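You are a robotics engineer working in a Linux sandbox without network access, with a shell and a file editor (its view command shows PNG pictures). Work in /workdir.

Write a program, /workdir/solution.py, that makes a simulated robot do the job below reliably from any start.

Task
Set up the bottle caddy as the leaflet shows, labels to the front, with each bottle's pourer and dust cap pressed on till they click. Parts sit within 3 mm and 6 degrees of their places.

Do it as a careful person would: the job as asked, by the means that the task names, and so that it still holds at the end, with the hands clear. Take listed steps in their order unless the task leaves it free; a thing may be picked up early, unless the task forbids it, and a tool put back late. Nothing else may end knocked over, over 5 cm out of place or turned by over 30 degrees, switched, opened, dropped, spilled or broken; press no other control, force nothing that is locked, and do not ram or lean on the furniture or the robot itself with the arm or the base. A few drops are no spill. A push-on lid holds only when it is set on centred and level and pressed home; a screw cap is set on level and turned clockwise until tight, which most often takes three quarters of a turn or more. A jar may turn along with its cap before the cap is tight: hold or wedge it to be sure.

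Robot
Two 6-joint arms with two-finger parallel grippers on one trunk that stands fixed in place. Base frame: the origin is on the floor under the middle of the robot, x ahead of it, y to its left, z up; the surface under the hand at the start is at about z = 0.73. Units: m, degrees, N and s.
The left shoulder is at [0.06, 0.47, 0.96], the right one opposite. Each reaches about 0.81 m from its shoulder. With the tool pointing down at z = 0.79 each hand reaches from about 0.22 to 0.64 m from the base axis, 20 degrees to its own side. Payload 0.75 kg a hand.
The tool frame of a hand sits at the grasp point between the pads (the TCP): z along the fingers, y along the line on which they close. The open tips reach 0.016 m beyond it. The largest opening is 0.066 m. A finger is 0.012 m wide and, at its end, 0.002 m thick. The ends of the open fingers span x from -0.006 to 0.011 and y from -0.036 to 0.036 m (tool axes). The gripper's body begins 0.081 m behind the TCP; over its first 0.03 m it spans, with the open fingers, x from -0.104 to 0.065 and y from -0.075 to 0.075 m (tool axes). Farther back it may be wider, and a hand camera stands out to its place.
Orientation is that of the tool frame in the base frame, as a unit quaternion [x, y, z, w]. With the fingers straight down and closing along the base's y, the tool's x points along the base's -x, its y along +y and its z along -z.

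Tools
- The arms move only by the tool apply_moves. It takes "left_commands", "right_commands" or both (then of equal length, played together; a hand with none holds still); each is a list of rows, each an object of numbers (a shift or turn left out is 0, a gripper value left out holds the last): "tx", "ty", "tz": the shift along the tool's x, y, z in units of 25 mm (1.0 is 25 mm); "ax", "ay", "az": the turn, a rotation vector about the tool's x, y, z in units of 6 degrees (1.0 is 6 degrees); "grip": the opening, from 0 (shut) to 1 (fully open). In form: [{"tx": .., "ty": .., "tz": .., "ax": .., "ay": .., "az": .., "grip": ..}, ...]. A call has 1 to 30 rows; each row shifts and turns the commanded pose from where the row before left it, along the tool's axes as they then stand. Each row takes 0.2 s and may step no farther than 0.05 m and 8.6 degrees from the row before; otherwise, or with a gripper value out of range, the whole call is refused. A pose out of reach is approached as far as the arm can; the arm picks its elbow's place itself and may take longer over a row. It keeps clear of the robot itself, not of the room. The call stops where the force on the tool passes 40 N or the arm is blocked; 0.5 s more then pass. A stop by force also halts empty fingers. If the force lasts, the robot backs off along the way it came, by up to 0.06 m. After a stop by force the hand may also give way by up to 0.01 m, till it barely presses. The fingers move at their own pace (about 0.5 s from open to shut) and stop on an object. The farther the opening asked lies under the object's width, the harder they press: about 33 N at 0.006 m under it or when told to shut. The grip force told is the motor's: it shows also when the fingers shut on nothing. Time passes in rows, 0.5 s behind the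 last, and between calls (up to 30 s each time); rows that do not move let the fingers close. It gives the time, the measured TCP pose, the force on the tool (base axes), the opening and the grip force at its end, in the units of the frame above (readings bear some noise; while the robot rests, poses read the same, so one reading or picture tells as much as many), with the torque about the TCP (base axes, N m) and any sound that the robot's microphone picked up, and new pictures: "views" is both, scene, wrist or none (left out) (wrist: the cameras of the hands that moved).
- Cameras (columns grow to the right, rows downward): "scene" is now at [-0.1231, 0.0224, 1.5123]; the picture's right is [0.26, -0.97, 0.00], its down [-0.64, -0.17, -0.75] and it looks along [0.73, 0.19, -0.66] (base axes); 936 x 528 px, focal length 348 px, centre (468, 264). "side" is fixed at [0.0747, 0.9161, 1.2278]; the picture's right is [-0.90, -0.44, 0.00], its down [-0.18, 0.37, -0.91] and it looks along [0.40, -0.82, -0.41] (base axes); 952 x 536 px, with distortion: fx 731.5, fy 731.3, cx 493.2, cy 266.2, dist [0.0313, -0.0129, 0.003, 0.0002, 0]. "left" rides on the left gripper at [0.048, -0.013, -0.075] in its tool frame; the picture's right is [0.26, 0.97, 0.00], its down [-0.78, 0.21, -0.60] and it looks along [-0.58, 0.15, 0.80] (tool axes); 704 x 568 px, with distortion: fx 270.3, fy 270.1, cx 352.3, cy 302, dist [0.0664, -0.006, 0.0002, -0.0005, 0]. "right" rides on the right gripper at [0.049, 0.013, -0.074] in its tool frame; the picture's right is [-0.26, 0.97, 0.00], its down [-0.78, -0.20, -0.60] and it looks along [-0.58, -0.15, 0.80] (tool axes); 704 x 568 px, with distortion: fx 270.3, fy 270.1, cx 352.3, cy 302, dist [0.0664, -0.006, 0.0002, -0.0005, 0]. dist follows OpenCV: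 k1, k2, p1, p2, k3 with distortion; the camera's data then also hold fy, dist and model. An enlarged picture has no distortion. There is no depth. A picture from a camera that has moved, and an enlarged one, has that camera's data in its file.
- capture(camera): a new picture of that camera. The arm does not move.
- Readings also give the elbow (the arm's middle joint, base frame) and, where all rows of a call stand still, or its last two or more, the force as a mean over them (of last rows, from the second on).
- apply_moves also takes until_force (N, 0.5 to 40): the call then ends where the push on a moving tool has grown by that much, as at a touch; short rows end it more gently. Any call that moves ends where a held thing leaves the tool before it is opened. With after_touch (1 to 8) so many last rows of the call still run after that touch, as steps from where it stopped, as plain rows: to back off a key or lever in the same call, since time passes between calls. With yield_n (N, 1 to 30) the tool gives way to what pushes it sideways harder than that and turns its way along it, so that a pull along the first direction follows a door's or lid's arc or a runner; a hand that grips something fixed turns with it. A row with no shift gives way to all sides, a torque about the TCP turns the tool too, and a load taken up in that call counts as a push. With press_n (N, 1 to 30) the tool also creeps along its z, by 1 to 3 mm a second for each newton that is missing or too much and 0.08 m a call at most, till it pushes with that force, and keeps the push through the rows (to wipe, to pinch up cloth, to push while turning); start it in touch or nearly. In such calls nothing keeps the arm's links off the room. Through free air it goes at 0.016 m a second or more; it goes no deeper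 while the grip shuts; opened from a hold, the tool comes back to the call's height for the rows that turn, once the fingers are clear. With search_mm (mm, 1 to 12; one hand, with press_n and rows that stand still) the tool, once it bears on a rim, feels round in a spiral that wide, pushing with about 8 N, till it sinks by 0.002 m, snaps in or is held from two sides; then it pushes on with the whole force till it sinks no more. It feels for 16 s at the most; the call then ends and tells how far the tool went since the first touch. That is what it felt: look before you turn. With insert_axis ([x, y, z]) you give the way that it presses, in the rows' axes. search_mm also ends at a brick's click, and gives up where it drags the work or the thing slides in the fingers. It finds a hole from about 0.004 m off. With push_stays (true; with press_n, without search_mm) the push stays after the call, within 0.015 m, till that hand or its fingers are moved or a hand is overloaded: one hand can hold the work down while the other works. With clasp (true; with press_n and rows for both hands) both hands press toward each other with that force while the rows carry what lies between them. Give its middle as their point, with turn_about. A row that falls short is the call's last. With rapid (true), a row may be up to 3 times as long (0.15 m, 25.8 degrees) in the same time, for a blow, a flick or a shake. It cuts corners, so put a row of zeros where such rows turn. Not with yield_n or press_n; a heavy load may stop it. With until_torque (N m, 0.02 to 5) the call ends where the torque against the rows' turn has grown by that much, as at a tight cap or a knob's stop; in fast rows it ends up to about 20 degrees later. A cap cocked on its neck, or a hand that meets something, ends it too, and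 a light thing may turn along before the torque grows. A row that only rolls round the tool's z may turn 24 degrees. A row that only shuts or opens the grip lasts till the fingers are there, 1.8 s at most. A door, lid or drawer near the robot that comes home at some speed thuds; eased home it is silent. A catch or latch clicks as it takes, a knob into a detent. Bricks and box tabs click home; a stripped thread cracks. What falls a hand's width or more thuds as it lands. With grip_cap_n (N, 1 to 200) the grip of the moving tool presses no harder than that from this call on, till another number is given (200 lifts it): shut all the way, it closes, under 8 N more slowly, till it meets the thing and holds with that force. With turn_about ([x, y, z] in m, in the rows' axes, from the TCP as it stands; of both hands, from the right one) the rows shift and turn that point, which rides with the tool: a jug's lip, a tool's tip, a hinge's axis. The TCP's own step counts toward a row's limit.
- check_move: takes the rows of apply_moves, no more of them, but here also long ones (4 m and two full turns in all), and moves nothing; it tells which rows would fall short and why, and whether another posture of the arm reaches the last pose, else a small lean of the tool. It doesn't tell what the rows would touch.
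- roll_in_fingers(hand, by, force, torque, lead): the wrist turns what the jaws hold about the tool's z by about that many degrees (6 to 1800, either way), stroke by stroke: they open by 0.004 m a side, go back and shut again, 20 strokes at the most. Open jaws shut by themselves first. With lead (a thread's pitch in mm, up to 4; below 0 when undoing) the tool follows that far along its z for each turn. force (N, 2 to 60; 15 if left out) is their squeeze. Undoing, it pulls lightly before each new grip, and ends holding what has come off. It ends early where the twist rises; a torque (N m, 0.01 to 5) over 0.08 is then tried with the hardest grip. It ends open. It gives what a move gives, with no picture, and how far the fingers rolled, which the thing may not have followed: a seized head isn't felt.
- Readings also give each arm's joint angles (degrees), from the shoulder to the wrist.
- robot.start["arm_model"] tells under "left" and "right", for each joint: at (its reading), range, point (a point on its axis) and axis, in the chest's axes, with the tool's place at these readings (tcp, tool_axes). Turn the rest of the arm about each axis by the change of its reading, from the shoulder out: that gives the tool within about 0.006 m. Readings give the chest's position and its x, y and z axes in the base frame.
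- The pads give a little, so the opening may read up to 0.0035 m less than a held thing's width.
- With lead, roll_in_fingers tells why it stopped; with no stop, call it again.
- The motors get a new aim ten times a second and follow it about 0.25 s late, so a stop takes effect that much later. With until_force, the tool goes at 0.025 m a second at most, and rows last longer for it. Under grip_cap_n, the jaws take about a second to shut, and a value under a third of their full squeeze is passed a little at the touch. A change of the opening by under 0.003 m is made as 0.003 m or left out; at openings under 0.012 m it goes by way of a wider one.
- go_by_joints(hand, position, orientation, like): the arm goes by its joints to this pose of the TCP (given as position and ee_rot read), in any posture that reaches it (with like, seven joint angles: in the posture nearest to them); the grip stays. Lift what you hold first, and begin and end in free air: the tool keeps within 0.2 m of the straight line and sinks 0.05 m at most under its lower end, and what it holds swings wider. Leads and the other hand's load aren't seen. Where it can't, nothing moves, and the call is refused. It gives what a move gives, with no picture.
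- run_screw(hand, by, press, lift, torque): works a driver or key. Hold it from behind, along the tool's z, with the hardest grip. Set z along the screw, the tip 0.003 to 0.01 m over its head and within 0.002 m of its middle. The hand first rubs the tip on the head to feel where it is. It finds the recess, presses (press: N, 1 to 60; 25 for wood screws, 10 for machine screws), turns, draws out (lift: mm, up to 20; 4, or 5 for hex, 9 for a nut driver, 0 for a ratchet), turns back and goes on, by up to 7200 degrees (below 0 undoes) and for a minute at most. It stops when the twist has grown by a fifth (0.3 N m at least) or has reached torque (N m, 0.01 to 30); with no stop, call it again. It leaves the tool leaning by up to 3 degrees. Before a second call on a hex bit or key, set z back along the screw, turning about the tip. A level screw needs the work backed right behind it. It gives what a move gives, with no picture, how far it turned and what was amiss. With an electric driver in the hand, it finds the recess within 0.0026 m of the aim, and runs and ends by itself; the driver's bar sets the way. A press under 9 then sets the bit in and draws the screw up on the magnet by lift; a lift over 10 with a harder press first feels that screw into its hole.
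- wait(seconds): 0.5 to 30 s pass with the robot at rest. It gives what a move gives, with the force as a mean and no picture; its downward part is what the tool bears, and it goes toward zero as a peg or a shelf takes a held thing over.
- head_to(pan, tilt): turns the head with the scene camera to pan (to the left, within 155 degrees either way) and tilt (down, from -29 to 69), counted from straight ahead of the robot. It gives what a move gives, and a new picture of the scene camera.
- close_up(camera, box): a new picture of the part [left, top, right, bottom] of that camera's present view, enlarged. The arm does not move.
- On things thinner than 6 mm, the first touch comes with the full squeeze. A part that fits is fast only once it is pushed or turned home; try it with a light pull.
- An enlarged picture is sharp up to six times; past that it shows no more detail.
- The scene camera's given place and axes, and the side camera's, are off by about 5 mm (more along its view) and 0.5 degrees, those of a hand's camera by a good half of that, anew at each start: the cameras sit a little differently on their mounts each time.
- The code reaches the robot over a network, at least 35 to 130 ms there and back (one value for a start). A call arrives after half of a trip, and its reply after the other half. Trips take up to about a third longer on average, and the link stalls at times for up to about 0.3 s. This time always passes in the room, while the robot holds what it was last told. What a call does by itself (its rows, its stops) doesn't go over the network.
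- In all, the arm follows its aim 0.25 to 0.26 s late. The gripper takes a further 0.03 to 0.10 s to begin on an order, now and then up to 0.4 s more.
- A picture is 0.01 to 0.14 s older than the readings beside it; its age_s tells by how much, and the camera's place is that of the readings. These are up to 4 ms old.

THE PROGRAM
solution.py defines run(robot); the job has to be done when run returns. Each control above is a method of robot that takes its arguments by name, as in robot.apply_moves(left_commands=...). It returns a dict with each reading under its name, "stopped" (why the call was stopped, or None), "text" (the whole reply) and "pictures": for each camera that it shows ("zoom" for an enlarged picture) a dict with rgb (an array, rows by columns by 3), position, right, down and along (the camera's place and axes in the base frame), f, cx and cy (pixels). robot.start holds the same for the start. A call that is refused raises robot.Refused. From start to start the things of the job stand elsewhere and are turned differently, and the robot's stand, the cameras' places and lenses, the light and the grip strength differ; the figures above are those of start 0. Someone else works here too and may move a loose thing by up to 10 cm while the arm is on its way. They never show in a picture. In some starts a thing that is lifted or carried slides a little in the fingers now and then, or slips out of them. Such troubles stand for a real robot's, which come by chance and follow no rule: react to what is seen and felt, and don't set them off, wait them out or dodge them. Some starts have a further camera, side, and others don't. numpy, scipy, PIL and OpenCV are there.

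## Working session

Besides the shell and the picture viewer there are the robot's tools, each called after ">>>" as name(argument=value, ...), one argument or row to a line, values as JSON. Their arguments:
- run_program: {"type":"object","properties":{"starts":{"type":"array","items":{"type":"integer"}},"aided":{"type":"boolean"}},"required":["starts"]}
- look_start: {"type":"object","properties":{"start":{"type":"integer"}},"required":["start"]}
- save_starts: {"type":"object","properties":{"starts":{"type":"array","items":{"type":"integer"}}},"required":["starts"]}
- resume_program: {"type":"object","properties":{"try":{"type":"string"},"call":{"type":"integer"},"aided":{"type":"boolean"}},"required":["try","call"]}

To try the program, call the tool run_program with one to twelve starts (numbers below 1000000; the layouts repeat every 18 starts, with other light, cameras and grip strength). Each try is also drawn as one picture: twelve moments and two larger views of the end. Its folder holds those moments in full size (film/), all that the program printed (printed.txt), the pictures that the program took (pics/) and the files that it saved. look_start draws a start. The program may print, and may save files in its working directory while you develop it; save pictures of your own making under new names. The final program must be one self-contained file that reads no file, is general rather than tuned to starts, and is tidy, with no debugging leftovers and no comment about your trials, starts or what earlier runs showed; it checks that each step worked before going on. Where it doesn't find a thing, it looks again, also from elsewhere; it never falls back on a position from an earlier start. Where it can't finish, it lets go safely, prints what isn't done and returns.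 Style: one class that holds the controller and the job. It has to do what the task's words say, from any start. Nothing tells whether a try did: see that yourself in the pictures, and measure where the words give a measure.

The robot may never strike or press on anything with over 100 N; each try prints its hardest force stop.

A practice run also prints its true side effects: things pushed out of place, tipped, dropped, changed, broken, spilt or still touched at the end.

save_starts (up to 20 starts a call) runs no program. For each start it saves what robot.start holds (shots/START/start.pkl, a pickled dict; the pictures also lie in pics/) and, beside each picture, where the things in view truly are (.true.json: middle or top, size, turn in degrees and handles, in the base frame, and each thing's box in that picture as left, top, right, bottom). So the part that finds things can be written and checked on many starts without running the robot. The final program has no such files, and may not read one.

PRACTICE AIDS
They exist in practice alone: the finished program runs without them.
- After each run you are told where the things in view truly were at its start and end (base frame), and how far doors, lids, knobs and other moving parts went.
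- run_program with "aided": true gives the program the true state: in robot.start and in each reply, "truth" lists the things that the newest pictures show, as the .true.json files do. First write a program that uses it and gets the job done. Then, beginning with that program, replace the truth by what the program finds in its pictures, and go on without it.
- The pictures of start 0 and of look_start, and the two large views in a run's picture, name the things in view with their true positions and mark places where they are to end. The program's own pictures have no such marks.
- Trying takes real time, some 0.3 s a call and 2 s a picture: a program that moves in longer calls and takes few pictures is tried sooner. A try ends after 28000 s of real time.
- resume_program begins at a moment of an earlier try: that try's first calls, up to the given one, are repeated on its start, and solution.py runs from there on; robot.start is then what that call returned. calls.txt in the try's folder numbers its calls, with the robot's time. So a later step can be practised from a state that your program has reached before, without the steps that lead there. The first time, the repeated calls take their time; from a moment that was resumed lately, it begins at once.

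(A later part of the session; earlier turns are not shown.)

```bash
cd /workdir && cat src/d_*.py src/e_*.py
```

```text
# ---------------------------------------------------------------- cameras and self-calibration

SCENE_ERROR_SIGMA = np.repeat([7 * MM, 0.5 * DEG], 3)
UNSTEADY_SIGMA = np.repeat([0.15 * MM, 0.03 * DEG], 3)


def make_view(picture, camera, reply):
    """A picture with its lens and with what is needed to place the camera."""
    axes = Rotation.from_matrix(np.c_[picture["right"], picture["down"], picture["along"]]).as_matrix()
    pose, readings = frame(picture["position"], axes), {hand: read_pose(reply, hand) for hand in SIDES}
    return Record(camera=camera, rgb=np.asarray(picture["rgb"]), white=np.full(3, 170.0),
                  focal=np.array([picture["f"], picture.get("fy", picture["f"])]),
                  centre=np.array([picture["cx"], picture["cy"]]) - 0.5,
                  dist=np.array(picture.get("dist", np.zeros(5)), float),
                  pose=pose, mount=inverse(readings[camera]) @ pose if camera in SIDES else pose,
                  readings=readings, gaps={hand: reply[f"{hand}_finger_gap"] for hand in SIDES})


def camera_pose(view, error):
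    if view.camera in SIDES:
        q = true_joints(view.camera, view.readings[view.camera], error)
        return tool_pose(view.camera, q) @ nudged(view.mount, error[MOUNT])
    return nudged(view.mount, error)


def project(view, points):
    local = carry(inverse(view.pose), points)
    x, y = np.moveaxis(np.clip(local[..., :2] / np.maximum(local[..., 2:], 1e-4), -2, 2), -1, 0)
    k1, k2, p1, p2, _ = view.dist
    r = x * x + y * y
    gain = 1 + k1 * r + k2 * r * r
    bent = [x * gain + 2 * p1 * x * y + p2 * (r + 2 * x * x), y * gain + p1 * (r + 2 * y * y) + 2 * p2 * x * y]
    return np.stack(bent, -1) * view.focal + view.centre


def local_rays(view, pixels):
    flat = (np.asarray(pixels, float).reshape(-1, 1, 2) - view.centre) / view.focal
    straight = cv2.undistortPointsIter(flat, np.eye(3), view.dist, None, None, (3, 30, 1e-8))[:, 0]
    return unit(np.c_[straight, np.ones(len(straight))])


def rays(view, pixels):
    return local_rays(view, pixels) @ view.pose[:3, :3].T


def features(view):
    sift = cv2.SIFT_create(1500, contrastThreshold=0.02, enable_precise_upscale=True)
    grey = cv2.normalize(cv2.cvtColor(view.rgb, cv2.COLOR_RGB2GRAY), None, 0, 255, cv2.NORM_MINMAX)
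    keys, looks = sift.compute(grey, [key for key in sift.detect(grey) if key.size < 12])
    if len(keys) < 8:
        return np.zeros((0, 3)), np.zeros((0, 128))
    return local_rays(view, [key.pt for key in keys]), np.sqrt(looks / looks.sum(1, keepdims=True))


def sum_by(index, values, count):
    total = np.zeros((count, *values.shape[1:]))
    np.add.at(total, index, values)
    return total


def landmarks(views):
    """Points that several views show, and their sightings: which view, which point, along which ray."""
    local, looks = zip(*map(features, views))
    world = [ray @ view.pose[:3, :3].T for ray, view in zip(local, views)]
    eyes = np.array([view.pose[:3, 3] for view in views])
    first = np.cumsum([0] + [len(ray) for ray in local])
    links = [np.zeros((0, 2), int)]
    for i, j in itertools.combinations([k for k, ray in enumerate(local) if len(ray)], 2):
        unlike = 1 - looks[i] @ looks[j].T
        best, two = unlike.argmin(1), np.partition(unlike, 1, axis=1)
        a = np.flatnonzero((two[:, 0] < 0.4 * two[:, 1]) & (unlike.argmin(0)[best] == np.arange(len(best))))
        skew = (unit(np.cross(eyes[i] - eyes[j], world[i][a])) * world[j][best[a]]).sum(1)
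        a = a[abs(skew) < 0.2]
        if len(a) >= 8:
            links.append(np.c_[first[i] + a, first[j] + best[a]])
    links = np.vstack(links)
    count, point = connected_components(coo_matrix((np.ones(len(links)), links.T), (first[-1],) * 2), directed=False)
    seer, world = np.repeat(np.arange(len(views)), np.diff(first)), np.vstack(world)
    across = np.eye(3) - world[:, :, None] * world[:, None]
    normal = sum_by(point, across, count) + 1e-9 * np.eye(3)
    places = np.linalg.solve(normal, sum_by(point, across @ eyes[seer, :, None], count))[..., 0]
    astray = (unit(places[point] - eyes[seer]) * world).sum(1) < np.cos(0.15)
    sound = (np.bincount(point) >= 3) & (np.bincount(point, astray) == 0) & (np.linalg.eigvalsh(normal)[:, 0] > 0.02)
    keep = sound[point]
    return places[sound], seer[keep], (np.cumsum(sound) - 1)[point[keep]], np.vstack(local)[keep]


def adjust_bundle(views):
    """Finds the errors of arms and cameras with which all views agree on where the landmarks are.

    Returns them, the landmarks, and for each camera the number of views that have a good share in it."""
    places, seer, point, local = landmarks(views)
    sigma = {"left": ARM_ERROR_SIGMA, "right": ARM_ERROR_SIGMA, "scene": SCENE_ERROR_SIGMA}
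    sigma.update({k: UNSTEADY_SIGMA * (view.camera in SIDES) for k, view in enumerate(views)})
    ends = np.cumsum([len(s) for s in sigma.values()])
    span = {name: slice(end - len(s), end) for (name, s), end in zip(sigma.items(), ends)}
    state, size = np.zeros(ends[-1]), 6 * len(views)
    for tolerance in np.r_[np.geomspace(0.1, 0.001, 16), np.full(6, 0.001)]:
        poses, slope = [], np.zeros((len(views), 6, len(state)))
        for k, view in enumerate(views):
            error = state[span[view.camera]] * sigma[view.camera]
            pose = camera_pose(view, error)
            slope[k, :, span[view.camera]] = np.transpose([difference(camera_pose(view, error + step), pose) * 100
                                                           for step in np.diag(sigma[view.camera]) / 100])
            slope[k, :, span[k]] = np.diag(sigma[k])
            poses.append(nudged(pose, state[span[k]] * sigma[k]))
        poses, slope = np.array(poses)[seer], slope.reshape(size, -1)
        way = places[point] - poses[:, :3, 3]
        ray, distance = unit(way), np.linalg.norm(way, axis=1)
        miss = np.einsum("nij,nj->ni", poses[:, :3, :3], local) - ray
        trust = (distance > 0.08) / (1 + (miss ** 2).sum(1) / tolerance ** 2)
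        by_point = (np.eye(3) - ray[:, :, None] * ray[:, None]) / distance[:, None, None]
        both = np.concatenate([-by_point, np.cross(np.eye(3), ray[:, None]), by_point], axis=2)
        weighted = both.transpose(0, 2, 1) * (trust / tolerance ** 2)[:, None, None]
        normal, pull = weighted @ both, (weighted @ miss[..., None])[..., 0]
        loose = np.linalg.inv(sum_by(point, normal[:, 6:, 6:], len(places)) + 10 * np.eye(3))
        tie = np.zeros((len(places), len(views), 3, 6))
        np.add.at(tie, (point, seer), normal[:, 6:, :6])
        tie = tie.transpose(0, 2, 1, 3).reshape(-1, 3, size)
        follow, drift = (loose @ tie).reshape(-1, size), (loose @ sum_by(point, pull[:, 6:, None], len(places))).ravel()
        stiffness = block_diag(*sum_by(seer, normal[:, :6, :6], len(views))) - tie.reshape(-1, size).T @ follow
        force = sum_by(seer, pull[:, :6], len(views)).ravel() - tie.reshape(-1, size).T @ drift
        step = np.linalg.solve(slope.T @ stiffness @ slope + np.eye(len(state)), slope.T @ force - state)
        state += step
        places = places + (drift - follow @ (slope @ step)).reshape(-1, 3)
    agreeing = np.bincount(seer, trust > 0.5, len(views)) >= 20
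    cameras = ("left", "right", "scene")
    return ({camera: state[span[camera]] * sigma[camera] for camera in cameras},
            places[np.bincount(point, trust > 0.4, len(places)) >= 3],
            {camera: sum(good for good, view in zip(agreeing, views) if view.camera == camera) for camera in cameras})


# ---------------------------------------------------------------- fitting shapes to pictures

WOOD = np.array([0.8, 0.63, 0.49])


def ramp(value, low, high):
    return np.clip((value - low) / (high - low), 0, 1)


def likeness(balanced, colour):
    """How much each pixel looks like the colour; for ANY, its brightness and two hues (all logarithmic)."""
    r, g, b = cv2.split(np.log(balanced + 0.05))
    light, redder, yellower = (r + g) / 2, r - g, g - b
    return {ANY: lambda: cv2.merge([light, 1.5 * redder, yellower]),
            GREEN: lambda: ramp(-redder, -0.05, 0.45) * ramp(yellower, -0.05, 0.15),
            RED: lambda: ramp(redder - 0.7 * np.maximum(yellower, 0), 0.2, 0.8),
            YELLOW: lambda: ramp(yellower - abs(redder), 0.12, 0.6) * ramp(redder, -0.1, 0.05),
            WINE: lambda: ramp(-g, 0.8, 1.25) * ramp(redder, 0.03, 0.15),
            DARK: lambda: ramp(-g - 2 * yellower, 0.1, 0.4) * ramp(redder, 0.04, 0.12),
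            GREY: lambda: ramp(-abs(r - b), -0.3, -0.16) * ramp(light, -1.7, -1.3),
            PAPER: lambda: ramp(light, -0.9, -0.6) * ramp(-redder, -0.3, -0.2) * ramp(-yellower, -0.45, -0.3),
            WHITE: lambda: ramp(-abs(r - b), -0.34, -0.2) * ramp(light, -0.6, -0.3)}[colour]()


def sample(image, pixels):
    return cv2.remap(image, pixels.astype(np.float32), None, cv2.INTER_LINEAR, borderMode=cv2.BORDER_REPLICATE)


def colour_at(view, colour, pixels, grain=1.0):
    """The likeness to the colour at rows of pixels, in a picture coarsened to this grain."""
    size, flat = np.array(view.rgb.shape[1::-1]), pixels.reshape(-1, 2)
    low = np.clip(flat.min(0) - 3 * grain, 0, size - 3 * grain).astype(int)
    high = np.clip(flat.max(0) + 4 * grain, low + 2 * grain, size).astype(int)
    patch = cv2.resize(view.rgb[low[1]:high[1], low[0]:high[0]], None, None, 1 / grain, 1 / grain, cv2.INTER_AREA)
    balanced = cv2.GaussianBlur(patch.astype(np.float32), (0, 0), 0.8) / view.white.astype(np.float32)
    return sample(likeness(balanced, colour), (pixels - low + 0.5) / grain - 0.5)


def hidden(eye, points, solids, margin, own=False):
    """Which points lie in or behind one of the solids; a thing's own solids hide only what is behind them."""
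    result, ways = np.zeros(len(points), bool), (points - eye).T
    for planes in (part.planes for part in solids):
        slope = planes[:, :3] @ ways + 1e-12
        crossing = (margin - planes[:, :3] @ eye - planes[:, 3])[:, None] / slope
        enter, leave = np.where(slope < 0, crossing, 0).max(0), np.where(slope > 0, crossing, 9).min(0)
        result |= (enter < np.minimum(leave, 1)) & (leave < (1 if own else np.inf))
    return result


def in_frame(view, pixels):
    return ((pixels > 3) & (pixels < np.array(view.rgb.shape[1::-1]) - 4)).all(-1)


def in_sight(view, points, screens):
    inside = in_frame(view, project(view, points))
    if inside.any():
        inside[inside] = ~hidden(view.pose[:3, 3], points[inside], view.screens + screens, 0.7 * MM)
    return inside


def outline(view, shape, pose, screens):
    """The edge samples that the view shows, with their pixels, outward normals and motion per step of the pose."""
    eye = carry(inverse(pose), view.pose[:3, 3])
    rows = shape.edges
    first, second = (((eye - rows[:, :3]) * rows[:, k:k + 3]).sum(1) > 0 for k in (6, 9))
    rows = rows[np.choose(rows[:, 12].astype(int), [first ^ second, first | second, first])]
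    rows = rows[~hidden(eye, rows[:, :3], shape.solids, 0.3 * MM, own=True)]
    seen = rows[in_sight(view, carry(pose, rows[:, :3]), screens)]
    if len(seen) < 15:
        return None
    points = carry(pose, seen[:, :3])
    pixels = project(view, points)
    by_shift = np.stack([(project(view, points + 1e-5 * axis) - pixels) / 1e-5 for axis in np.eye(3)], 2)
    along, out = (np.einsum("nij,nj->ni", by_shift, v @ pose[:3, :3].T)
                  for v in (seen[:, 3:6], seen[:, 6:9] * (seen[:, 12:13] != FROM_FRONT) + seen[:, 9:12]))
    normals = unit(along[:, ::-1] * (1, -1))
    normals *= np.where((normals * out).sum(1, keepdims=True) < 0, -1, 1)
    scale = np.linalg.norm(by_shift, axis=(1, 2)) / np.sqrt(2)
    return Record(view=view, pixels=pixels, normals=normals, colour=seen[:, 13].astype(int), scale=np.median(scale),
                  motion=np.concatenate([by_shift, np.cross((points - pose[:3, 3])[:, None], by_shift)], 2),
                  weight=seen[:, 14] * np.linalg.norm(along, axis=1) / scale, share=len(seen) / len(rows))


def outlines(views, shape, pose, screens, most=6):
    """The outlines in those views that show the shape best."""
    found = filter(None, (outline(view, shape, pose, screens) for view in views))
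    return sorted(found, key=lambda edges: -edges.weight.sum() ** 2 * edges.scale)[:most]


def edge_strength(edges, pixels, reach):
    """How clearly each sample lies on an edge of its kind; pixels holds rows of positions for all samples."""
    strength = np.zeros(pixels.shape[:2], np.float32)
    for colour in np.unique(edges.colour):
        part = edges.colour == colour
        sides = np.vstack([pixels[:, part] + side * reach * edges.normals[part] for side in (-1, 1)])
        step = np.subtract(*np.split(colour_at(edges.view, colour, sides, max(1, reach / 2)), 2))
        strength[:, part] = np.sqrt(np.einsum("ijk,ijk->ij", step, step)) if colour == ANY else np.maximum(step, 0)
    return strength


def rough_fit(sights, pose, doubt):
    """Tries poses at random within the doubt (a covariance), narrowing down on the best."""
    root = np.linalg.cholesky(doubt + 1e-14 * np.eye(6))
    motion = np.vstack([edges.motion @ root / edges.scale for edges in sights])
    stretch = np.einsum("nij,nik->jk", motion, motion) / len(motion)
    coarsest = min(np.sqrt(np.trace(stretch)) / 2, np.ptp(sights[0].pixels, axis=0).min() / sights[0].scale / 5)
    finest = max(1.5 / sights[0].scale, 0.3 * MM)
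    chance, best, width = np.random.default_rng(0), np.zeros((1, 6)), np.inf
    for reach in [finest * k for k in (8, 4, 2) if finest * k < coarsest] + [finest] * 2:
        scatter = np.linalg.cholesky(np.linalg.inv(np.eye(6) + stretch / width ** 2))
        tries = np.vstack([best, best[chance.integers(len(best), size=400)] + chance.normal(size=(400, 6)) @ scatter.T])
        scores = []
        for edges in sights:
            moved = edges.pixels + np.tensordot(tries @ root.T, edges.motion, (1, 2))
            strength = edge_strength(edges, moved, np.clip(reach * edges.scale, 1, 40))
            scores.append(np.average(strength / (strength + 0.3), axis=1, weights=edges.weight))
        score = np.average(scores, axis=0, weights=[edges.share for edges in sights]) - 0.003 * (tries ** 2).sum(1)
        best, width = tries[np.argsort(-score)[:8]], 0.7 * reach
    return nudged(pose, root @ best[0])


def edge_peaks(edges, slack):
    """The edges that the picture has near each sample: how far out they lie (pixels) and how clear they are."""
    offsets = np.arange(-round(3 * slack) - 2, round(3 * slack) + 3.0)[:, None]
    profile = edge_strength(edges, edges.pixels + offsets[..., None] * edges.normals, 1)
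    before, peak, after = profile[:-2], profile[1:-1], profile[2:]
    return (offsets[1:-1] + np.clip((after - before) / np.maximum(4 * peak - 2 * (before + after), 1e-6), -0.5, 0.5),
            peak ** 2 / (peak ** 2 + 0.1 ** 2) * ((peak >= before) & (peak > after)))


def colour_match(views, tells, pose, screens):
    """How well the marks that are in sight have their colours."""
    tells = tells[tells[:, 4] > 0]
    points, values = carry(pose, tells[:, :3]), [[0.5]]
    for view in views:
        seen = in_sight(view, points, screens)
        values += [colour_at(view, int(colour), project(view, points[seen & (tells[:, 3] == colour)])[None], 2)[0]
                   for colour in np.unique(tells[seen, 3])]
    return np.concatenate(values).mean()


def fit(views, shape, expected, doubt, screens):
    """Fits a shape's edges to the views. Gives the pose, the doubt that is left, how well the edges match (0 to 1)
    and how much of them is in sight (1 for each whole view); None if too little is."""
    sights = outlines(views, shape, expected, screens)
    if not sights:
        return None
    pose, belief = rough_fit(sights, expected, doubt), np.linalg.inv(doubt + 1e-14 * np.eye(6))
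    for ease in (2.5, 1.7, 1.3, 1, 1):
        sights = outlines([edges.view for edges in sights], shape, pose, screens)
        if not sights:
            return None
        for edges in sights:
            edges.slack = ease * np.hypot(0.8, 0.3 * MM * edges.scale)
            edges.spot, edges.clarity = edge_peaks(edges, edges.slack)
            edges.noise = spread(0.25 + 0.7 * np.linalg.norm(edges.view.pose[:3, 3] - pose[:3, 3]), 0.1)
        step = np.zeros(6)
        for _ in range(4):
            stiffness, force = belief.copy(), -belief @ difference(pose, expected)
            for edges in sights:
                slope = np.einsum("ni,nij->nj", edges.normals, edges.motion)
                vote = edges.clarity * np.exp(-0.5 * ((edges.spot - slope @ step) / edges.slack) ** 2)
                target, found = (vote * edges.spot).sum(0) / (vote.sum(0) + 1e-9), vote.sum(0) / (vote.sum(0) + 0.15)
                weighted = slope.T * found * edges.weight / edges.slack ** 2 * min(1, 30 / edges.weight.sum())
                weighted = np.linalg.solve(np.eye(6) + weighted @ slope @ edges.noise, weighted)
                stiffness, force = stiffness + weighted @ slope, force + weighted @ target
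                edges.match = np.average(vote.max(0), weights=edges.weight)
            step = np.linalg.solve(stiffness, force)
        pose = nudged(pose, step)
    shares = [edges.share for edges in sights]
    match = np.average([edges.match for edges in sights], weights=shares)
    tint = colour_match([edges.view for edges in sights], shape.marks, pose, screens)
    return Record(pose=pose, doubt=np.linalg.inv((stiffness + stiffness.T) / 2), sight=max(shares), match=match, tint=tint,
                  merit=min(match / shape.least_match, tint / (0.2 if shape.kind == "bottle" else 0.49)))
```

```bash
cd /workdir && cat src/f_*.py src/g_*.py
```

```text
# ---------------------------------------------------------------- finding things

TABLE = 0.73
CELL = 4 * MM
AREA = np.stack(np.meshgrid(np.arange(0.19, 0.92, CELL), np.arange(-0.56, 0.66, CELL), [TABLE], indexing="ij"), -1)[:, :, 0]


def resting(shape, spot, axes):
    """The pose in which the shape, turned so, rests with its middle over the spot."""
    return frame(spot - np.r_[(axes @ shape.middle)[:2], (shape.corners @ axes[2]).min()], axes)


def stances(shape):
    """The turns in which a thing may be met: a list for standing, and one for each way of having fallen."""
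    def around(count, span=2 * np.pi):
        return about(EZ, np.arange(count) * span / count)

    standing = {"leaflet": around(16, 48 * DEG) @ about(EZ, -114 * DEG), "caddy": around(45, np.pi),
                "holder": around(30, np.pi)}
    fallen = [around(8 if shape.kind == "cap" else 36) @ about(EY, np.pi / 2)] * (shape.kind not in standing)
    inverted = [about(EY, [np.pi])] * (shape.kind in ("cap", "measure"))
    return [standing.get(shape.kind, around(1)), *fallen, *inverted]


def unexplained(view, solids):
    """A mask of the pixels that show neither the robot nor one of the solids."""
    mask = np.ones(view.rgb.shape[:2], np.uint8)
    for part in view.screens + solids:
        points = ((part.corners[:, None] + part.corners[::2]) / 2).reshape(-1, 3)
        points = np.vstack([part.corners, points])
        points = points[(points - view.pose[:3, 3]) @ view.pose[:3, 2] > 5 * MM]
        if len(points) > 2:
            cv2.fillConvexPoly(mask, cv2.convexHull(project(view, points).round().astype(np.int32)), 0)
    return cv2.erode(mask, np.ones((5, 5)), borderValue=0)


def colour_maps(views, solids):
    """Gives a function of colour and level (in cells over the table): a map of how well the views agree on it."""
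    masks = [unexplained(view, solids) for view in views]

    @functools.cache
    def image(index, colour):
        view = views[index]
        return (255 * likeness(cv2.blur(view.rgb, (3, 3)) / view.white.astype(np.float32), colour)).astype(np.uint8)

    @functools.cache
    def colour_map(colour, level):
        total, count = np.zeros((2, *AREA.shape[:2]), np.float32)
        for index, view in enumerate(views):
            pixels = project(view, AREA + level * CELL * EZ)
            weight = sample(masks[index], pixels) * (1 if view.camera in SIDES else 2)
            total, count = total + weight * (sample(image(index, colour), pixels) / 255), count + weight
        return np.float32([total / (count + 0.3), count / (count + 0.3)])

    return colour_map


def support(shape, pose, colour_map):
    """A map of how well the shape's marks fit when it is put, from this pose near the origin, on each cell."""
    sums = {1: 0, -1: 0}
    for (*cell, level), (colour, sign) in zip(np.rint(carry(pose, shape.marks[:, :3]) / CELL).astype(int), shape.marks[:, 3:]):
        sums[sign] += np.roll(colour_map(int(colour), level), np.negative(cell), (1, 2)) / (shape.marks[:, 4] == sign).sum()
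    return sums[1][0] / np.maximum(sums[1][1], 0.6) - 0.8 * sums[-1][0] / np.maximum(sums[-1][1], 0.5)


def guesses(shape, colour_map, floors):
    """Lists of poses to try, one for each place that has the shape's colours; floors are (height, mask of cells)."""
    for (height, mask), turns in itertools.product(floors, stances(shape)[:1 if shape.kind == "cap" else None]):
        maps = np.array([support(shape, resting(shape, height * EZ, axes), colour_map) for axes in turns])
        best = cv2.blur(maps.max(0), (3, 3)) * mask
        for _ in range(8 if shape.kind == "bottle" and len(turns) == 1 else 4):
            cell = np.unravel_index(best.argmax(), best.shape)
            if best[cell] < 0.15:
                break
            spot = AREA[cell] + height * EZ
            if shape.kind == "cap":
                yield [resting(shape, spot, axes) for axes in np.vstack(stances(shape))]
            else:
                yield look_alikes(shape, resting(shape, spot, turns[maps[:, *cell].argmax()]))
            best[np.linalg.norm(AREA - AREA[cell], axis=2) < 24 * MM] = 0


def footprint(solids):
    """A mask of the cells on which the solids stand."""
    cells = np.concatenate([AREA + 5 * MM * EZ, np.ones((*AREA.shape[:2], 1))], axis=2)
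    return np.any([(cells @ part.planes.T).max(2) < 0 for part in solids], axis=0)


def look_alikes(shape, pose):
    """The pose, and those about the same middle that are easily taken for it."""
    yaws = (0, 180) if shape.kind == "caddy" or abs(pose[2, 2]) < 0.5 else (0, 30, 60) if shape.turns == 4 else (0,)
    return [frame(carry(pose, shape.middle), about(EZ, yaw * DEG) @ pose[:3, :3]) @ frame(-shape.middle) for yaw in yaws]


def resting_doubt(shape, pose, shift_mm, height_mm=0.6):
    """The doubt about a thing that may have been pushed this far along what it rests on."""
    length = np.linalg.norm(((shape.corners - shape.middle) @ pose[:3, :3].T)[:, :2], axis=1).max()
    to_origin = lever(-pose[:3, :3] @ shape.middle)
    return to_origin @ spread((shift_mm, shift_mm, height_mm), (0.01, 0.01, min(shift_mm * MM / length / DEG, 15))) @ to_origin.T


def best_fit(views, shape, poses, shift_mm, screens, least=1.0):
    """The best of the fits that begin at these poses, upright ones preferred; None if none has this much merit."""
    fits = [fit(views, shape, pose, resting_doubt(shape, pose, shift_mm), screens) for pose in poses]
    return max((found for found in fits if found and found.merit > least and found.sight > 0.3),
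               key=lambda found: found.match + 0.05 * found.pose[2, 2], default=None)


def read_label(views, pose, colour, screens):
    """How clearly a bottle shows a label of this colour, and its pose turned to where that label is."""
    poses = pose @ frame(axes=about(EZ, np.arange(0, 360, 5) * DEG))
    band, paper = (carry(poses, label_marks(*heights)) for heights in ((68, 77), (44, 60)))
    total, weights = np.zeros((2, len(poses)))
    for view in views:
        facing = -(unit(view.pose[:3, 3] - band.mean(1)) * poses[:, :3, 1]).sum(1)
        shown, likenesses = [], []
        for points, tint in ((band, colour), (paper, PAPER)):
            seen = in_sight(view, points.reshape(-1, 3), screens).reshape(len(poses), -1)
            shown.append(seen.mean(1))
            likenesses.append(seen.any() and (colour_at(view, tint, project(view, points)) * seen).sum(1) / (seen.sum(1) + 0.1))
        weight = ramp(facing, 0.15, 0.5) * ramp(np.minimum(*shown), 0.2, 1)
        total, weights = total + weight * np.multiply(*likenesses), weights + weight
    clarity = total / (weights + 0.15)
    return clarity.max(), poses[(np.roll(clarity, 2) + clarity + np.roll(clarity, -2)).argmax()]


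# ---------------------------------------------------------------- clearance, routes and grasps

FIXTURES = [solid(grid((0, 1200), (-1200, 1200), (600, 726))), solid(grid((-200, 178), (-620, 620), (700, 835)))]
AMPLE = 25 * MM


def clearance(hand, path, balls, obstacles):
    """For each set of joint angles, how far the forearm and the balls (tool axes) stay from the obstacles."""
    poses, points, _ = linkage(hand, np.asarray(path))
    elbow, wrist = points[:, 2], points[:, 3]
    arm = np.concatenate([np.linspace(elbow, wrist, 8, axis=1), carry(poses, [-0.155 * EZ])], axis=1)
    centres = np.concatenate([carry(poses, balls[:, :3]), arm], axis=1)
    radii = np.r_[balls[:, 3], np.full(9, 48 * MM)]
    result = np.full(len(poses), AMPLE)
    x, y, z = np.moveaxis(centres, 2, 0).copy()
    for obstacle in obstacles:
        low, high = obstacle.corners.min(0)[:, None] - AMPLE - radii, obstacle.corners.max(0)[:, None] + AMPLE + radii
        step, ball = np.nonzero((z < high[2]) & (x > low[0]) & (x < high[0]) & (y > low[1]) & (y < high[1]))
        depth = obstacle.planes[:, :3] @ centres[step, ball].T + obstacle.planes[:, 3:]
        np.minimum.at(result, step, depth.max(0) - radii[ball])
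    return result


def raised(hand, q, height, back):
    """The posture with the tool turned the same way, at least at this height, and nearer to the shoulder."""
    pose = tool_pose(hand, q)
    wrist = pose[:3, 3] - WRIST_TO_TCP * pose[:3, 2] - SHOULDER[hand]
    up, out = wrist[2] + max(0, height - pose[2, 3]), np.hypot(*wrist[:2])
    pull = out - np.clip(out - back, 0.22, np.sqrt(max(0.594 ** 2 - up ** 2, 0.05)))
    return np.clip(joints_for(hand, shifted(pose, np.r_[-pull * unit(wrist[:2]), up - wrist[2]])),
                   JOINT_LOW - 3 * DEG, JOINT_HIGH + 3 * DEG)


def levelled(hand, path, upward):
    """The path with the wrist bent so that the given direction (tool axes) keeps pointing up, and the lean left."""
    path = path.copy()
    for _ in range(8):
        poses, _, axes = linkage(hand, path)
        up = poses[:, :3, :3] @ upward
        slope = np.cross(axes[:, 3:], up[:, None])
        step = np.linalg.solve(slope @ slope.transpose(0, 2, 1) + 0.03 * np.eye(3), slope @ (EZ - up)[..., None])
        path[1:-1, 3:] += np.clip(step[1:-1, :, 0], -0.3, 0.3)
        path[1:-1] = np.clip(path[1:-1], JOINT_LOW - 6 * DEG, JOINT_HIGH + 4 * DEG)
    return path, np.arccos(min(up[:, 2].min(), 1))


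def find_route(hand, start, goal, gap, held, obstacles):
    """The lowest path of joint angles that keeps well clear, else the one that keeps clearest; None if none does."""
    ends, balls = np.array([start, goal]), hand_balls(round(gap, 3))
    if held:
        balls = np.vstack([balls, np.pad(carry(held.pose, held.shape.corners), ((0, 0), (0, 1)))])
    at_ends, places = clearance(hand, ends, balls, obstacles), tool_pose(hand, ends)[:, :2, 3]
    best, least_lack = None, 12 * MM
    for back, height in itertools.product((0, 0.06, 0.14, -0.08), (0, 0.82, 0.86, 0.9, 0.94, 0.98, 1.02, 1.06, 1.11)):
        corners = [start, *(raised(hand, q, height, pull) for q, pull in ((start, 0), (start, back), (goal, back), (goal, 0))), goal]
        path = np.vstack([np.linspace(a, b, 2 + int(abs((b - a) * (4, 4, 3, 1, 1.5, 1)).max() / (4 * DEG)))
                          for a, b in itertools.pairwise(corners)])
        if held and held.shape.kind == "bottle":
            path, lean = levelled(hand, path, held.pose[:3, 2])
            if lean > 22 * DEG:
                continue
        away = np.linalg.norm(tool_pose(hand, path)[:, None, :2, 3] - places, axis=2)
        wanted = np.minimum((at_ends - 1 * MM + 0.2 * away).min(1), 18 * MM)
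        room = clearance(hand, path, balls, obstacles)
        lack = (wanted - room).max()
        if lack < least_lack and room.min() > min(0, at_ends.min() - 1 * MM):
            best, least_lack = path, lack
        if least_lack <= 0:
            break
    return best


def paced(hand, path, stride):
    """The path cut into steps of at most this length, which begin and end gently."""
    poses = tool_pose(hand, path)
    effort = np.maximum(np.linalg.norm(np.diff(poses[:, :3, 3], axis=0), axis=1), 0.22 * abs(np.diff(path, axis=0)).max(1))
    covered = np.r_[0, np.cumsum(effort + 1e-9)]
    count = int(covered[-1] / stride) + 4
    speed = np.minimum(np.minimum(np.arange(1, count + 1), np.arange(count, 0, -1)), 3)
    return np.transpose([np.interp(np.cumsum(speed) / speed.sum() * covered[-1], covered, angles) for angles in path.T])


TILTS, HEADINGS = np.arange(-19, 21) * 9 * DEG, np.arange(24) * 15 * DEG
RELAY_COST = 5.0


def grasp_poses(shape):
    """The tool's pose in the part's frame for each tilt and heading."""
    axes = tool_axes(HEADINGS, TILTS[:, None])
    return frame(shape.grasp.point - axes @ shape.grasp.pads, axes)


def hover_height(shape):
    return max(shape.corners[:, 2].max() - shape.grasp.point[2] + 24 * MM, shape.entry + 18 * MM)


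def squared(shape, pose):
    """A round part's pose, rolled about its axis till its y is level."""
    if shape.turns:
        return pose
    axis = pose[:3, 2]
    x = unit(np.cross(EY if abs(axis[2]) > 0.95 else np.cross(EZ, axis), axis))
    return frame(pose[:3, 3], np.c_[x, np.cross(axis, x), axis])


def tool_costs(hand, shape, tools, obstacles):
    """How awkward it is to take or leave the part with the tool in each of these poses; infinite where impossible."""
    costs, level = np.full(tools.shape[:-2], np.inf), (abs(tools[..., 2, 1]) < 0.12) & (tools[..., 2, 2] < -0.05)
    low, high = (joints_for(hand, shifted(tools[level], lift * EZ)) for lift in (0, hover_height(shape)))
    room = np.minimum(joint_room(low), joint_room(high)) * (abs(high - low).max(1) < 35 * DEG)
    clear, reached = np.zeros(len(room)), room > 0
    clear[reached] = np.minimum(*(clearance(hand, q[reached], hand_balls(shape.grasp.opening), obstacles) for q in (low, high)))
    lean = np.arccos(np.clip(-tools[level][:, 2, 2], -1, 1))
    cost = (lean / (35 * DEG)) ** 2 + 3 * ramp(-room, -12 * DEG, 0) ** 2 + 6 * ramp(-clear, -10 * MM, 0) ** 2
    costs[level] = np.where(clear > 0, cost + 0.1 * (low[:, 3] ** 2 + low[:, 5] ** 2), np.inf)
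    return costs


def grasp_costs(shape, pose, obstacles):
    """The costs of having the part in this pose, for each hand, tilt and heading."""
    return np.array([tool_costs(hand, shape, squared(shape, pose) @ grasp_poses(shape), obstacles) for hand in SIDES])


def free_spots(obstacles):
    """Places on the table, between the arms, with room around them."""
    cells = grid(np.arange(0.27, 0.46, 0.03), np.arange(-0.3, 0.31, 0.03), [TABLE])
    room = np.min([(np.c_[cells + 0.01 * EZ, np.ones(len(cells))] @ part.planes.T).max(1)
                   for part in obstacles if part.corners[:, 2].max() > TABLE], axis=0)
    wishes = np.vstack([grid((0.3, 0.39), (-0.12, 0, 0.12), [TABLE]), grid([0.33], (-0.27, 0.27), [TABLE])])
    best = np.unique([(np.linalg.norm(cells - wish, axis=1) + 2 * np.maximum(0.08 - room, 0) + (room < 0.05)).argmin()
                      for wish in wishes])
    return cells[best[room[best] >= 0.05]]


def relay_stops(shape, lying, obstacles):
    """The ways to leave the part on a free spot of the table for a new grip, with their costs."""
    for spot in free_spots(obstacles):
        costs = grasp_costs(shape, frame(spot), obstacles)
        for count, yaw in enumerate(HEADINGS if shape.turns else [0]):
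            yield frame(spot, about(EZ, yaw)), np.roll(costs, -count, axis=2)
        for yaw in HEADINGS[::3] if lying and not shape.turns else []:
            pose = resting(shape, spot, about(EZ, yaw) @ about(EY, 90 * DEG))
            yield pose, grasp_costs(shape, pose, obstacles)


def transfers(shape, pose, goals, obstacles):
    """The first legs of the ways, direct or by relays, to bring a part to one of the goals; the best come first."""
    def any_heading(costs):
        return costs if shape.turns else costs.min(-1, keepdims=True)

    start = grasp_costs(shape, pose, obstacles)
    stops = [(goal, grasp_costs(shape, goal, obstacles)) for goal in goals]
    if min((any_heading(start) + costs).min() for _, costs in stops) > start.min() + RELAY_COST / 2:
        stops += relay_stops(shape, pose[2, 2] < 0.5, obstacles)
    tables = any_heading(np.array([costs for _, costs in stops]))
    to_go = np.where(np.arange(len(stops)) < len(goals), 0, np.inf)[:, None, None, None]
    for _ in range(3):
        onward = tables + (tables + to_go).min(0)
        to_go[len(goals):] = onward[len(goals):].min((1, 2, 3), keepdims=True) + RELAY_COST
    total, via = start + (tables + to_go).min(0), np.broadcast_to((tables + to_go).argmin(0), start.shape)
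    for hand, tilt, heading in zip(*np.unravel_index(np.argsort(total, axis=None)[:40], total.shape)):
        if np.isfinite(total[hand, tilt, heading]):
            grip = grasp_poses(shape)[tilt, heading]
            yield Record(hand=list(SIDES)[hand], take=squared(shape, pose) @ grip, stop=stops[via[hand, tilt, heading]][0],
                         held=Record(shape=shape, pose=inverse(grip)))


def ways_down(hand, held, stops, near, obstacles):
    """The stops at which the hand can leave what it holds, each with the tool's pose; the best come first."""
    rolls = frame(axes=about(EZ, np.zeros(1) if held.shape.turns else np.arange(72) * 5 * DEG))
    tools = np.array(stops)[:, None] @ rolls @ inverse(held.pose)
    costs = tool_costs(hand, held.shape, tools, obstacles) + 0.5 * np.tanh(5 * abs(joints_for(hand, tools) - near).max(-1))
    order = zip(*np.unravel_index(np.argsort(costs, axis=None)[:12], costs.shape))
    return [(stops[stop], tools[stop, roll]) for stop, roll in order if np.isfinite(costs[stop, roll])]


def vantages(lens, point, toward, distance, screens, obstacles):
    """Postures from which a hand's camera sees the point from about that direction: (merit, hand, joint angles)."""
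    ways = unit(spokes(12)[:, None] + np.tan(np.array([30, 42, 55, 68, 82]) * DEG)[:, None] * EZ).reshape(-1, 3)
    ways = ways[[not hidden(point + distance * way, point[None], screens, 2 * MM)[0] for way in ways]]
    axes = tool_axes(HEADINGS, np.arange(-60, 61, 15)[:, None] * DEG).reshape(-1, 3, 3)
    tools = frame(point + distance * ways[:, None] - axes @ lens.mount[:3, 3], axes).reshape(-1, 4, 4)
    q, local = joints_for(lens.camera, tools), np.einsum("nji,nj->ni", tools[:, :3, :3], point - tools[:, :3, 3])
    central = unit(local - lens.mount[:3, 3]) @ lens.mount[:3, 2]
    usable = (joint_room(q) > 0) & (central > 0.76) & ~hidden(lens.mount[:3, 3], local, hand_solids(WIDEST), 12 * MM)
    merit = np.repeat(ways @ toward, len(axes)) + 0.3 * central
    best = np.flatnonzero(usable)[np.argsort(-merit[usable])[:600]]
    best = best[clearance(lens.camera, q[best], hand_balls(WIDEST), obstacles) > 18 * MM]
    return [(merit[k], lens.camera, q[k]) for k in best[:1]]
```

```bash
cd /workdir && sed -n 1,330p src/h_*.py
```

```text
# ---------------------------------------------------------------- the job

PARK = (-36, -29, 124, 0, 86, 0)
CALIBRATION_POSTURES = [(14, 28, 87, 68, 82, -20), (19, 5, 122, 80, 34, -3), (51, 48, 39, 28, 85, 66),
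                        (51, 41, 72, -76, 55, 80), (64, 18, 102, -60, 31, 95), (64, 0, 117, -86, 29, 10),
                        (67, 54, 42, -66, 104, 10), (42, 39, 65, -46, 89, -7), (60, 54, 39, -57, 82, -116),
                        (47, 40, 68, -61, 63, -140), (32, 17, 78, -2, 33, -116), (48, -12, 134, -44, 30, -53),
                        (28, 28, 66, 0, 60, 153), (38, 45, 33, 0, 78, 150), (42, 26, 72, 0, 82, 0),
                        (5, 21, 80, 0, 54, -150), (3, 30, 62, 0, 70, 90)]
SURVEY_ZONES = [grid((0.25, 0.72), sides, (0.73, 0.82)) for sides in ((0.08, 0.56), (-0.24, 0.3), (-0.48, 0.0))]
# Where things may be as long as they haven't been found: all over the table, and higher at its back.
UNEXPLORED = [solid(grid((200, 800), (-900, 900), (730, 865))),
              solid(grid((620, 900), (-1200, 1200), [730]), grid((740, 900), (-1200, 1200), [1000]))]
# A joint rests off its aim by a sag, and trails it by a friction; each is a constant plus a share of its torque.
SAG = np.array([[0, -0.04, 0.2, 0, 0.07, 0], [0, 0.2, 0, 0.75, 0.6, 0]]) * DEG
FRICTION = np.array([[0.15, 0.45, 0.33, 0.15, 0.18, 0.16], [0, 0.085, 0, 0, 0, 0]]) * DEG
# Small errors of place are left to the joints that move most finely.
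NIMBLENESS = np.array([0.12, 0.08, 0.15, 1, 1, 0.1])
TOWER = [solid(rings((14.5, 128), (14.5, 143), (7.5, 189)))]
MOST_SETBACKS, MOST_ROUNDS = 8, 70


class Setback(Exception):
    """A step didn't go as it should."""


def make_thing(name, shape, base=None, seat=(0, 0, 0), colour=None):
    """A thing of the job; a part belongs at the seat (mm) on its base. Its pose is None while it is held or not found."""
    return Record(name=name, shape=shape, base=base, seat=frame(np.array(seat) * MM), colour=colour, pose=None,
                  seated=False, was_seated=False, clicked=False, setbacks=0)


class CaddyJob:
    """Drives the robot and keeps track of where the things are."""

    def __init__(self, robot):
        self.robot, self.reply, self.heard = robot, robot.start, ""
        self.errors = {"left": np.zeros(15), "right": np.zeros(15), "scene": np.zeros(6)}
        self.cameras = {name: make_view(robot.start["pictures"][name], name, robot.start) for name in self.errors}
        self.arms = {hand: Record(held=None, load=0.0) for hand in SIDES}
        for hand in SIDES:
            self.start_afresh(hand)
        self.leaflet, self.caddy, self.holder = (make_thing(shape.kind, shape)
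                                                 for shape in (leaflet_shape(), caddy_shape(), holder_shape()))
        bottles, pourers, caps = [], [], []
        for name, colour in (("green", GREEN), ("red", RED), ("yellow", YELLOW)):
            bottles.append(make_thing(f"{name} bottle", bottle_shape(colour), self.caddy, SQUARE_POCKETS[colour], colour))
            pourers.append(make_thing(f"{name} pourer", pourer_shape(colour), bottles[-1], (0, 0, 108), colour))
            caps.append(make_thing(f"{name} cap", cap_shape(colour), pourers[-1], (0, 0, 57), colour))
        measures = [make_thing(f"{name} measure", measure_shape(radius, height), self.caddy, seat)
                    for name, (seat, radius, height) in ROUND_POCKETS.items()]
        self.steps = [bottles, pourers, caps, measures]
        self.things = [self.leaflet, self.caddy, self.holder, *bottles, *pourers, *measures, *caps]
        self.plain_bottle, self.unread, self.clues, self.span = bottle_shape(), [], [], [0.0, 0.0]

    def call(self, control, **arguments):
        try:
            reply = getattr(self.robot, control)(**arguments)
        except self.robot.Refused as refusal:
            raise Setback(f"{control} was refused: {refusal}") from refusal
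        self.reply = {**self.reply, "stopped": None, **reply}
        self.heard += str(reply.get("heard") or "")
        return reply

    # ------------------------------------------------------------ moving

    def joints(self, hand):
        return true_joints(hand, read_pose(self.reply, hand), self.errors[hand])

    def tool(self, hand):
        return tool_pose(hand, self.joints(hand))

    def gap(self, hand):
        return self.reply[f"{hand}_finger_gap"]

    def start_afresh(self, hand):
        """Takes the arm's readings for its command, as the robot does after a stop."""
        arm = self.arms[hand]
        arm.command, arm.target, arm.trimmed = read_pose(self.reply, hand), self.joints(hand), self.joints(hand)
        arm.trim, arm.trend = np.zeros(6), np.zeros(6)

    def rows_to(self, hand, pose):
        arm = self.arms[hand]
        start, step = arm.command, difference(pose, arm.command)
        count = 1 + int(max(np.linalg.norm(step[:3]) / 0.048, np.linalg.norm(step[3:]) / (8.4 * DEG)))
        rows = []
        for share in np.arange(1, count + 1) / count:
            pose = nudged(start, share * step)
            row = difference(inverse(arm.command) @ pose, np.eye(4)) / np.repeat([25 * MM, 6 * DEG], 3)
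            rows.append(dict(zip(("tx", "ty", "tz", "ax", "ay", "az"), map(float, row))))
            arm.command = pose
        return rows

    def drive(self, hand, aims, rest=1):
        """Commands these joint angles one after the other, raised by what the arm sags."""
        rows = []
        for q in aims:
            sag = SAG[0] + SAG[1] * weight_torques(hand, q, 0) + weight_torques(hand, q, self.arms[hand].load, 0) / STIFFNESS
            rows += self.rows_to(hand, reading_at(hand, q - sag, self.errors[hand]))
        rows += [{}] * rest
        for first in range(0, len(rows), 30):
            if self.call("apply_moves", **{f"{hand}_commands": rows[first:first + 30]})["stopped"]:
                self.start_afresh(hand)
                raise Setback(f"the {hand} arm stopped: {self.reply['stopped']}")

    def follow(self, hand, path, rest=1):
        """Takes the joints along a path, aiming ahead by what their friction holds them back."""
        arm, aims = self.arms[hand], []
        for q in path:
            arm.trend = np.clip(arm.trend + (q + arm.trim - arm.trimmed) / (0.15 * DEG), -1, 1)
            arm.target, arm.trimmed = q, q + arm.trim
            aims.append(arm.trimmed + arm.trend * (FRICTION[0] + FRICTION[1] * abs(weight_torques(hand, q, arm.load))))
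        self.drive(hand, aims, rest)

    def travel(self, hand, goal, obstacles):
        """Goes to a posture around the obstacles."""
        arm = self.arms[hand]
        route = find_route(hand, arm.target, goal, self.gap(hand), arm.held, obstacles)
        if route is None:
            raise Setback(f"the {hand} arm has no clear way")
        arm.trim = np.zeros(6)
        self.follow(hand, paced(hand, route, 0.02 if arm.held else 0.035), rest=2)

    def slide(self, hand, pose, stride=6 * MM):
        """Goes to a pose near by in a straight line."""
        start = tool_pose(hand, self.arms[hand].target)
        step = difference(pose, start)
        shares = np.linspace(0, 1, 2 + int(np.linalg.norm(step * np.repeat([1, 0.2], 3)) / stride))[1:]
        self.follow(hand, joints_for(hand, np.array([nudged(start, share * step) for share in shares])))

    def correction(self, hand, point, miss, care_for_height):
        """The change of the joints that moves a point, which rides with the tool, by miss."""
        pose, points, axes = linkage(hand, self.joints(hand))
        slope = np.cross(axes, carry(pose, point) - points).T * NIMBLENESS
        slack = np.diag([1, 1, 1 / care_for_height ** 2]) * 0.015 ** 2
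        return NIMBLENESS * (slope.T @ np.linalg.solve(slope @ slope.T + slack, np.clip(miss, -4 * MM, 4 * MM)))

    def settle(self, hand, pose, point, tolerance=0.5 * MM, stride=6 * MM, tries=10):
        """Slides to the pose and trims the aim until a point that rides with the tool is straight over or under its place.

        Returns how much too high the point is."""
        for _ in range(tries):
            self.slide(hand, pose, stride)
            miss = carry(pose, point) - carry(self.tool(hand), point)
            if np.linalg.norm(miss[:2]) < tolerance:
                break
            self.arms[hand].trim += 0.7 * self.correction(hand, point, miss * (1, 1, 0), 0.2)
        return -miss[2]

    def descend(self, hand, pose, point, tolerance, stride=6 * MM):
        """Comes down to the pose in two stages, the second allowing for the height by which the first was missed.

        Returns the pose as it had to be aimed."""
        excess = self.settle(hand, shifted(pose, 8 * MM * EZ), point, 2 * tolerance, stride)
        aim = shifted(pose, -np.clip(excess, -5 * MM, 6 * MM) * EZ)
        self.settle(hand, aim, point, tolerance, stride)
        return aim

    def grip(self, hand, gap):
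        row = {"grip": float(np.clip(gap / WIDEST, 0, 1))}
        if self.call("apply_moves", **{f"{hand}_commands": [row, row]})["stopped"]:
            self.start_afresh(hand)

    def swing(self, hand, q):
        """Lets the robot find its own way to a posture high over the table."""
        pose = reading_at(hand, q, self.errors[hand])
        self.call("go_by_joints", hand=hand, position=pose[:3, 3].tolist(),
                  orientation=Rotation.from_matrix(pose[:3, :3]).as_quat().tolist(),
                  like=np.insert(posture(hand, q / DEG) / DEG, 2, 0).tolist())
        self.start_afresh(hand)
        if not self.reply["stopped"]:
            self.arms[hand].command = pose

    def park(self, hand, obstacles):
        if abs(self.arms[hand].target - posture(hand, PARK)).max() > 5 * DEG:
            self.travel(hand, posture(hand, PARK), obstacles)

    # ------------------------------------------------------------ what stands where

    def solids(self, *but):
        """The solids of all things whose place is known, held ones included."""
        poses = [(thing, thing.pose) for thing in self.things if thing.pose is not None]
        poses += [(arm.held.thing, self.tool(hand) @ arm.held.pose) for hand, arm in self.arms.items() if arm.held]
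        return [part for thing, pose in poses if not any(thing is other for other in but)
                for part in placed(thing.shape.solids, pose)]

    def obstacles(self, *but):
        """What the arms keep clear of. To either side of the job's things, the table counts as taken by other things."""
        result = FIXTURES + self.solids(*but, *(arm.held.thing for arm in self.arms.values() if arm.held))
        for side, edge in zip((-1, 1), np.array(self.span) / MM):
            foot, top, far = (edge + side * distance for distance in (70, 160, 1200))
            result += [solid(grid((200, 900), (foot, far), [730]), grid((200, 900), (top, far), [850])),
                       solid(grid((620, 900), (top, far), [730]), grid((740, 900), (top, far), [1000]))]
        return result

    def seat(self, thing):
        if thing.base.pose is None:
            raise Setback(f"the {thing.base.name} isn't found")
        return thing.base.pose @ thing.seat

    def note(self, thing, pose):
        """Notes where a thing was seen (None: not where it was); what is seated on it goes with it."""
        thing.pose, thing.seated = pose, False
        if pose is not None:
            self.span = [min(self.span[0], pose[1, 3]), max(self.span[1], pose[1, 3])]
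            if thing.base and thing.base.pose is not None:
                off = inverse(self.seat(thing)) @ pose
                alignment = off.diagonal()[:3].min() if thing.shape.turns else off[2, 2]
                thing.seated = np.linalg.norm(off[:3, 3]) < 4.5 * MM and alignment > np.cos(10 * DEG)
                thing.clicked &= thing.seated
        for part in self.things:
            if part.base is thing and part.seated:
                self.note(part, None if pose is None else self.seat(part))

    # ------------------------------------------------------------ seeing

    def aimed(self, view):
        """Puts the view's camera where it truly was, and notes what of the robot may stand in its way."""
        view.pose, view.white = camera_pose(view, self.errors[view.camera]), self.cameras[view.camera].white
        view.screens = []
        for hand in SIDES:
            pose, points, _ = linkage(hand, true_joints(hand, view.readings[hand], self.errors[hand]))
            view.screens += placed(hand_solids(view.gaps[hand]), pose)
            if hand != view.camera:
                knots = [*points[1:4], pose[:3, 3] - 0.14 * pose[:3, 2]]
                view.screens += [solid(*(knot / MM + grid(*[(-32, 32)] * 3) for knot in pair))
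                                 for pair in itertools.pairwise(knots)] + placed([solid(*sections(HAND_CAMERA))], pose)
        return view

    def look(self, camera, points=None):
        """A new picture, enlarged around the points if there are any."""
        if points is not None:
            lens = self.cameras[camera]
            lens.readings = {hand: read_pose(self.reply, hand) for hand in SIDES}
            lens.pose, size = camera_pose(lens, self.errors[camera]), np.array(lens.rgb.shape[1::-1])
            shares = np.clip(project(lens, points) / size, 0, 1)
            half = max(np.ptp(shares, axis=0).max() / 2, 1 / 12)
            if half < 0.42:
                middle = np.clip((shares.min(0) + shares.max(0)) / 2, half, 1 - half)
                box = np.r_[(middle - half) * size, (middle + half) * size].astype(int).tolist()
                picture = self.call("close_up", camera=camera, box=box)["pictures"]["zoom"]
                return self.aimed(make_view(picture, camera, self.reply))
        return self.aimed(make_view(self.call("capture", camera=camera)["pictures"][camera], camera, self.reply))

    def close_looks(self, cameras, *subjects):
        """Enlarged pictures of the subjects, each a shape and its pose."""
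        corners = np.vstack([carry(pose, shape.corners) for shape, pose in subjects])
        points = (corners[:, None] + 12 * MM * np.vstack([np.eye(3), -np.eye(3)])).reshape(-1, 3)
        return [self.look(camera, points) for camera in cameras]

    def calibrate(self):
        """Looks at the table from many postures, learns from it how arms and cameras are off, and returns the views."""
        for hand in SIDES:
            self.swing(hand, posture(hand, PARK))
        self.cameras["scene"] = make_view(self.call("head_to", pan=0, tilt=50)["pictures"]["scene"], "scene", self.reply)
        views = [self.look("scene", zone) for zone in SURVEY_ZONES]
        for hand in SIDES:
            for angles in CALIBRATION_POSTURES:
                self.travel(hand, posture(hand, angles), FIXTURES + UNEXPLORED)
                views.append(self.look(hand))
            self.park(hand, FIXTURES + UNEXPLORED)
        self.errors, _, agreeing = adjust_bundle(views)
        if min(agreeing["left"], agreeing["right"]) < 6 or not agreeing["scene"]:
            raise Setback("the cameras' views don't agree")
        views, table = list(map(self.aimed, views)), grid(np.linspace(0.25, 0.6, 15), np.linspace(-0.35, 0.35, 29), [TABLE])
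        for camera, lens in self.cameras.items():
            lens.white = np.median(np.vstack([sample(view.rgb, project(view, table)[None])[0][in_sight(view, table, [])]
                                              for view in views if view.camera == camera]), axis=0) / WOOD
        self.level(list(map(self.aimed, views)))
        for hand, arm in self.arms.items():
            arm.target = arm.trimmed = self.joints(hand)
        return list(map(self.aimed, views))

    def level(self, views):
        """The views fix all heights but for a common offset; this takes that from the caddy, which stands on the table."""
        shape = self.caddy.shape
        fits = [fit(views, shape, pose, resting_doubt(shape, pose, 6, 5), [])
                for poses in guesses(shape, colour_maps(views, []), self.floors(self.caddy)) for pose in poses]
        best = max(filter(None, fits), key=lambda found: found.match, default=None)
        if not best:
            raise Setback("the caddy isn't found")
        for error in (self.errors["scene"], *(self.errors[hand][SHIFT] for hand in SIDES)):
            error[2] -= best.pose[2, 3] - TABLE

    def floors(self, thing):
        """The heights at which a thing may rest, each with the cells where it may."""
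        if not thing.base:
            return [(0, True)]
        holder, caddy = (footprint([] if under.pose is None else placed(under.shape.solids, under.pose))
                         for under in (self.holder, self.caddy))
        floors = [(8 * MM, holder), (0, ~holder & ~caddy & (AREA[..., 0] < 0.8)), (36 * MM, caddy), (24 * MM, holder | caddy)]
        return floors[thing.shape.kind != "pourer":]

    def find(self, thing, views):
        """Searches the views for a thing: on the seat where it was left, and wherever its colours are."""
        shape, screens = thing.shape, self.solids()
        if thing.was_seated and thing.base.pose is not None:
            found = best_fit(views, shape, [self.seat(thing)], 1.5, screens)
            if found:
                return found.pose
        model = self.plain_bottle if shape.kind == "bottle" else shape
        explained = self.solids(self.holder, self.caddy) if shape.kind in ("pourer", "cap") else screens
        for poses in guesses(model, colour_maps(views, explained), self.floors(thing)):
            if not best_fit(views, model, poses, 6, screens, least=0.75):
                continue
            closer = views + self.close_looks(["scene"], (model, poses[0]))
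            found = best_fit(closer, model, poses, 6, screens, least=0.85)
            if found and model is not shape:
                self.unread.append(found.pose)
                clarity, found.pose = read_label(closer, found.pose, thing.colour, screens)
                found = clarity > 0.3 and found
            found = found and best_fit(closer, shape, look_alikes(shape, found.pose), 2, screens)
            if found:
                return found.pose
        return None

    def lookouts(self):
        """Where else to look: at all sides of bottles whose labels haven't been seen, then down on the whole table."""
        for side in spokes(4):
            done = [thing.pose for thing in self.steps[0] if thing.pose is not None]
            for pose in list(self.unread):
                if all(np.linalg.norm(pose[:3, 3] - other[:3, 3]) > 20 * MM for other in done):
                    done.append(pose)
                    yield carry(pose, 65 * MM * EZ) + 23 * MM * side, side, 0.19
        for point in grid((0.58, 0.36), (0.35, 0.05, -0.25), [TABLE + 0.05]):
            yield point, EZ, 0.26

    def search(self, views, needed):
```

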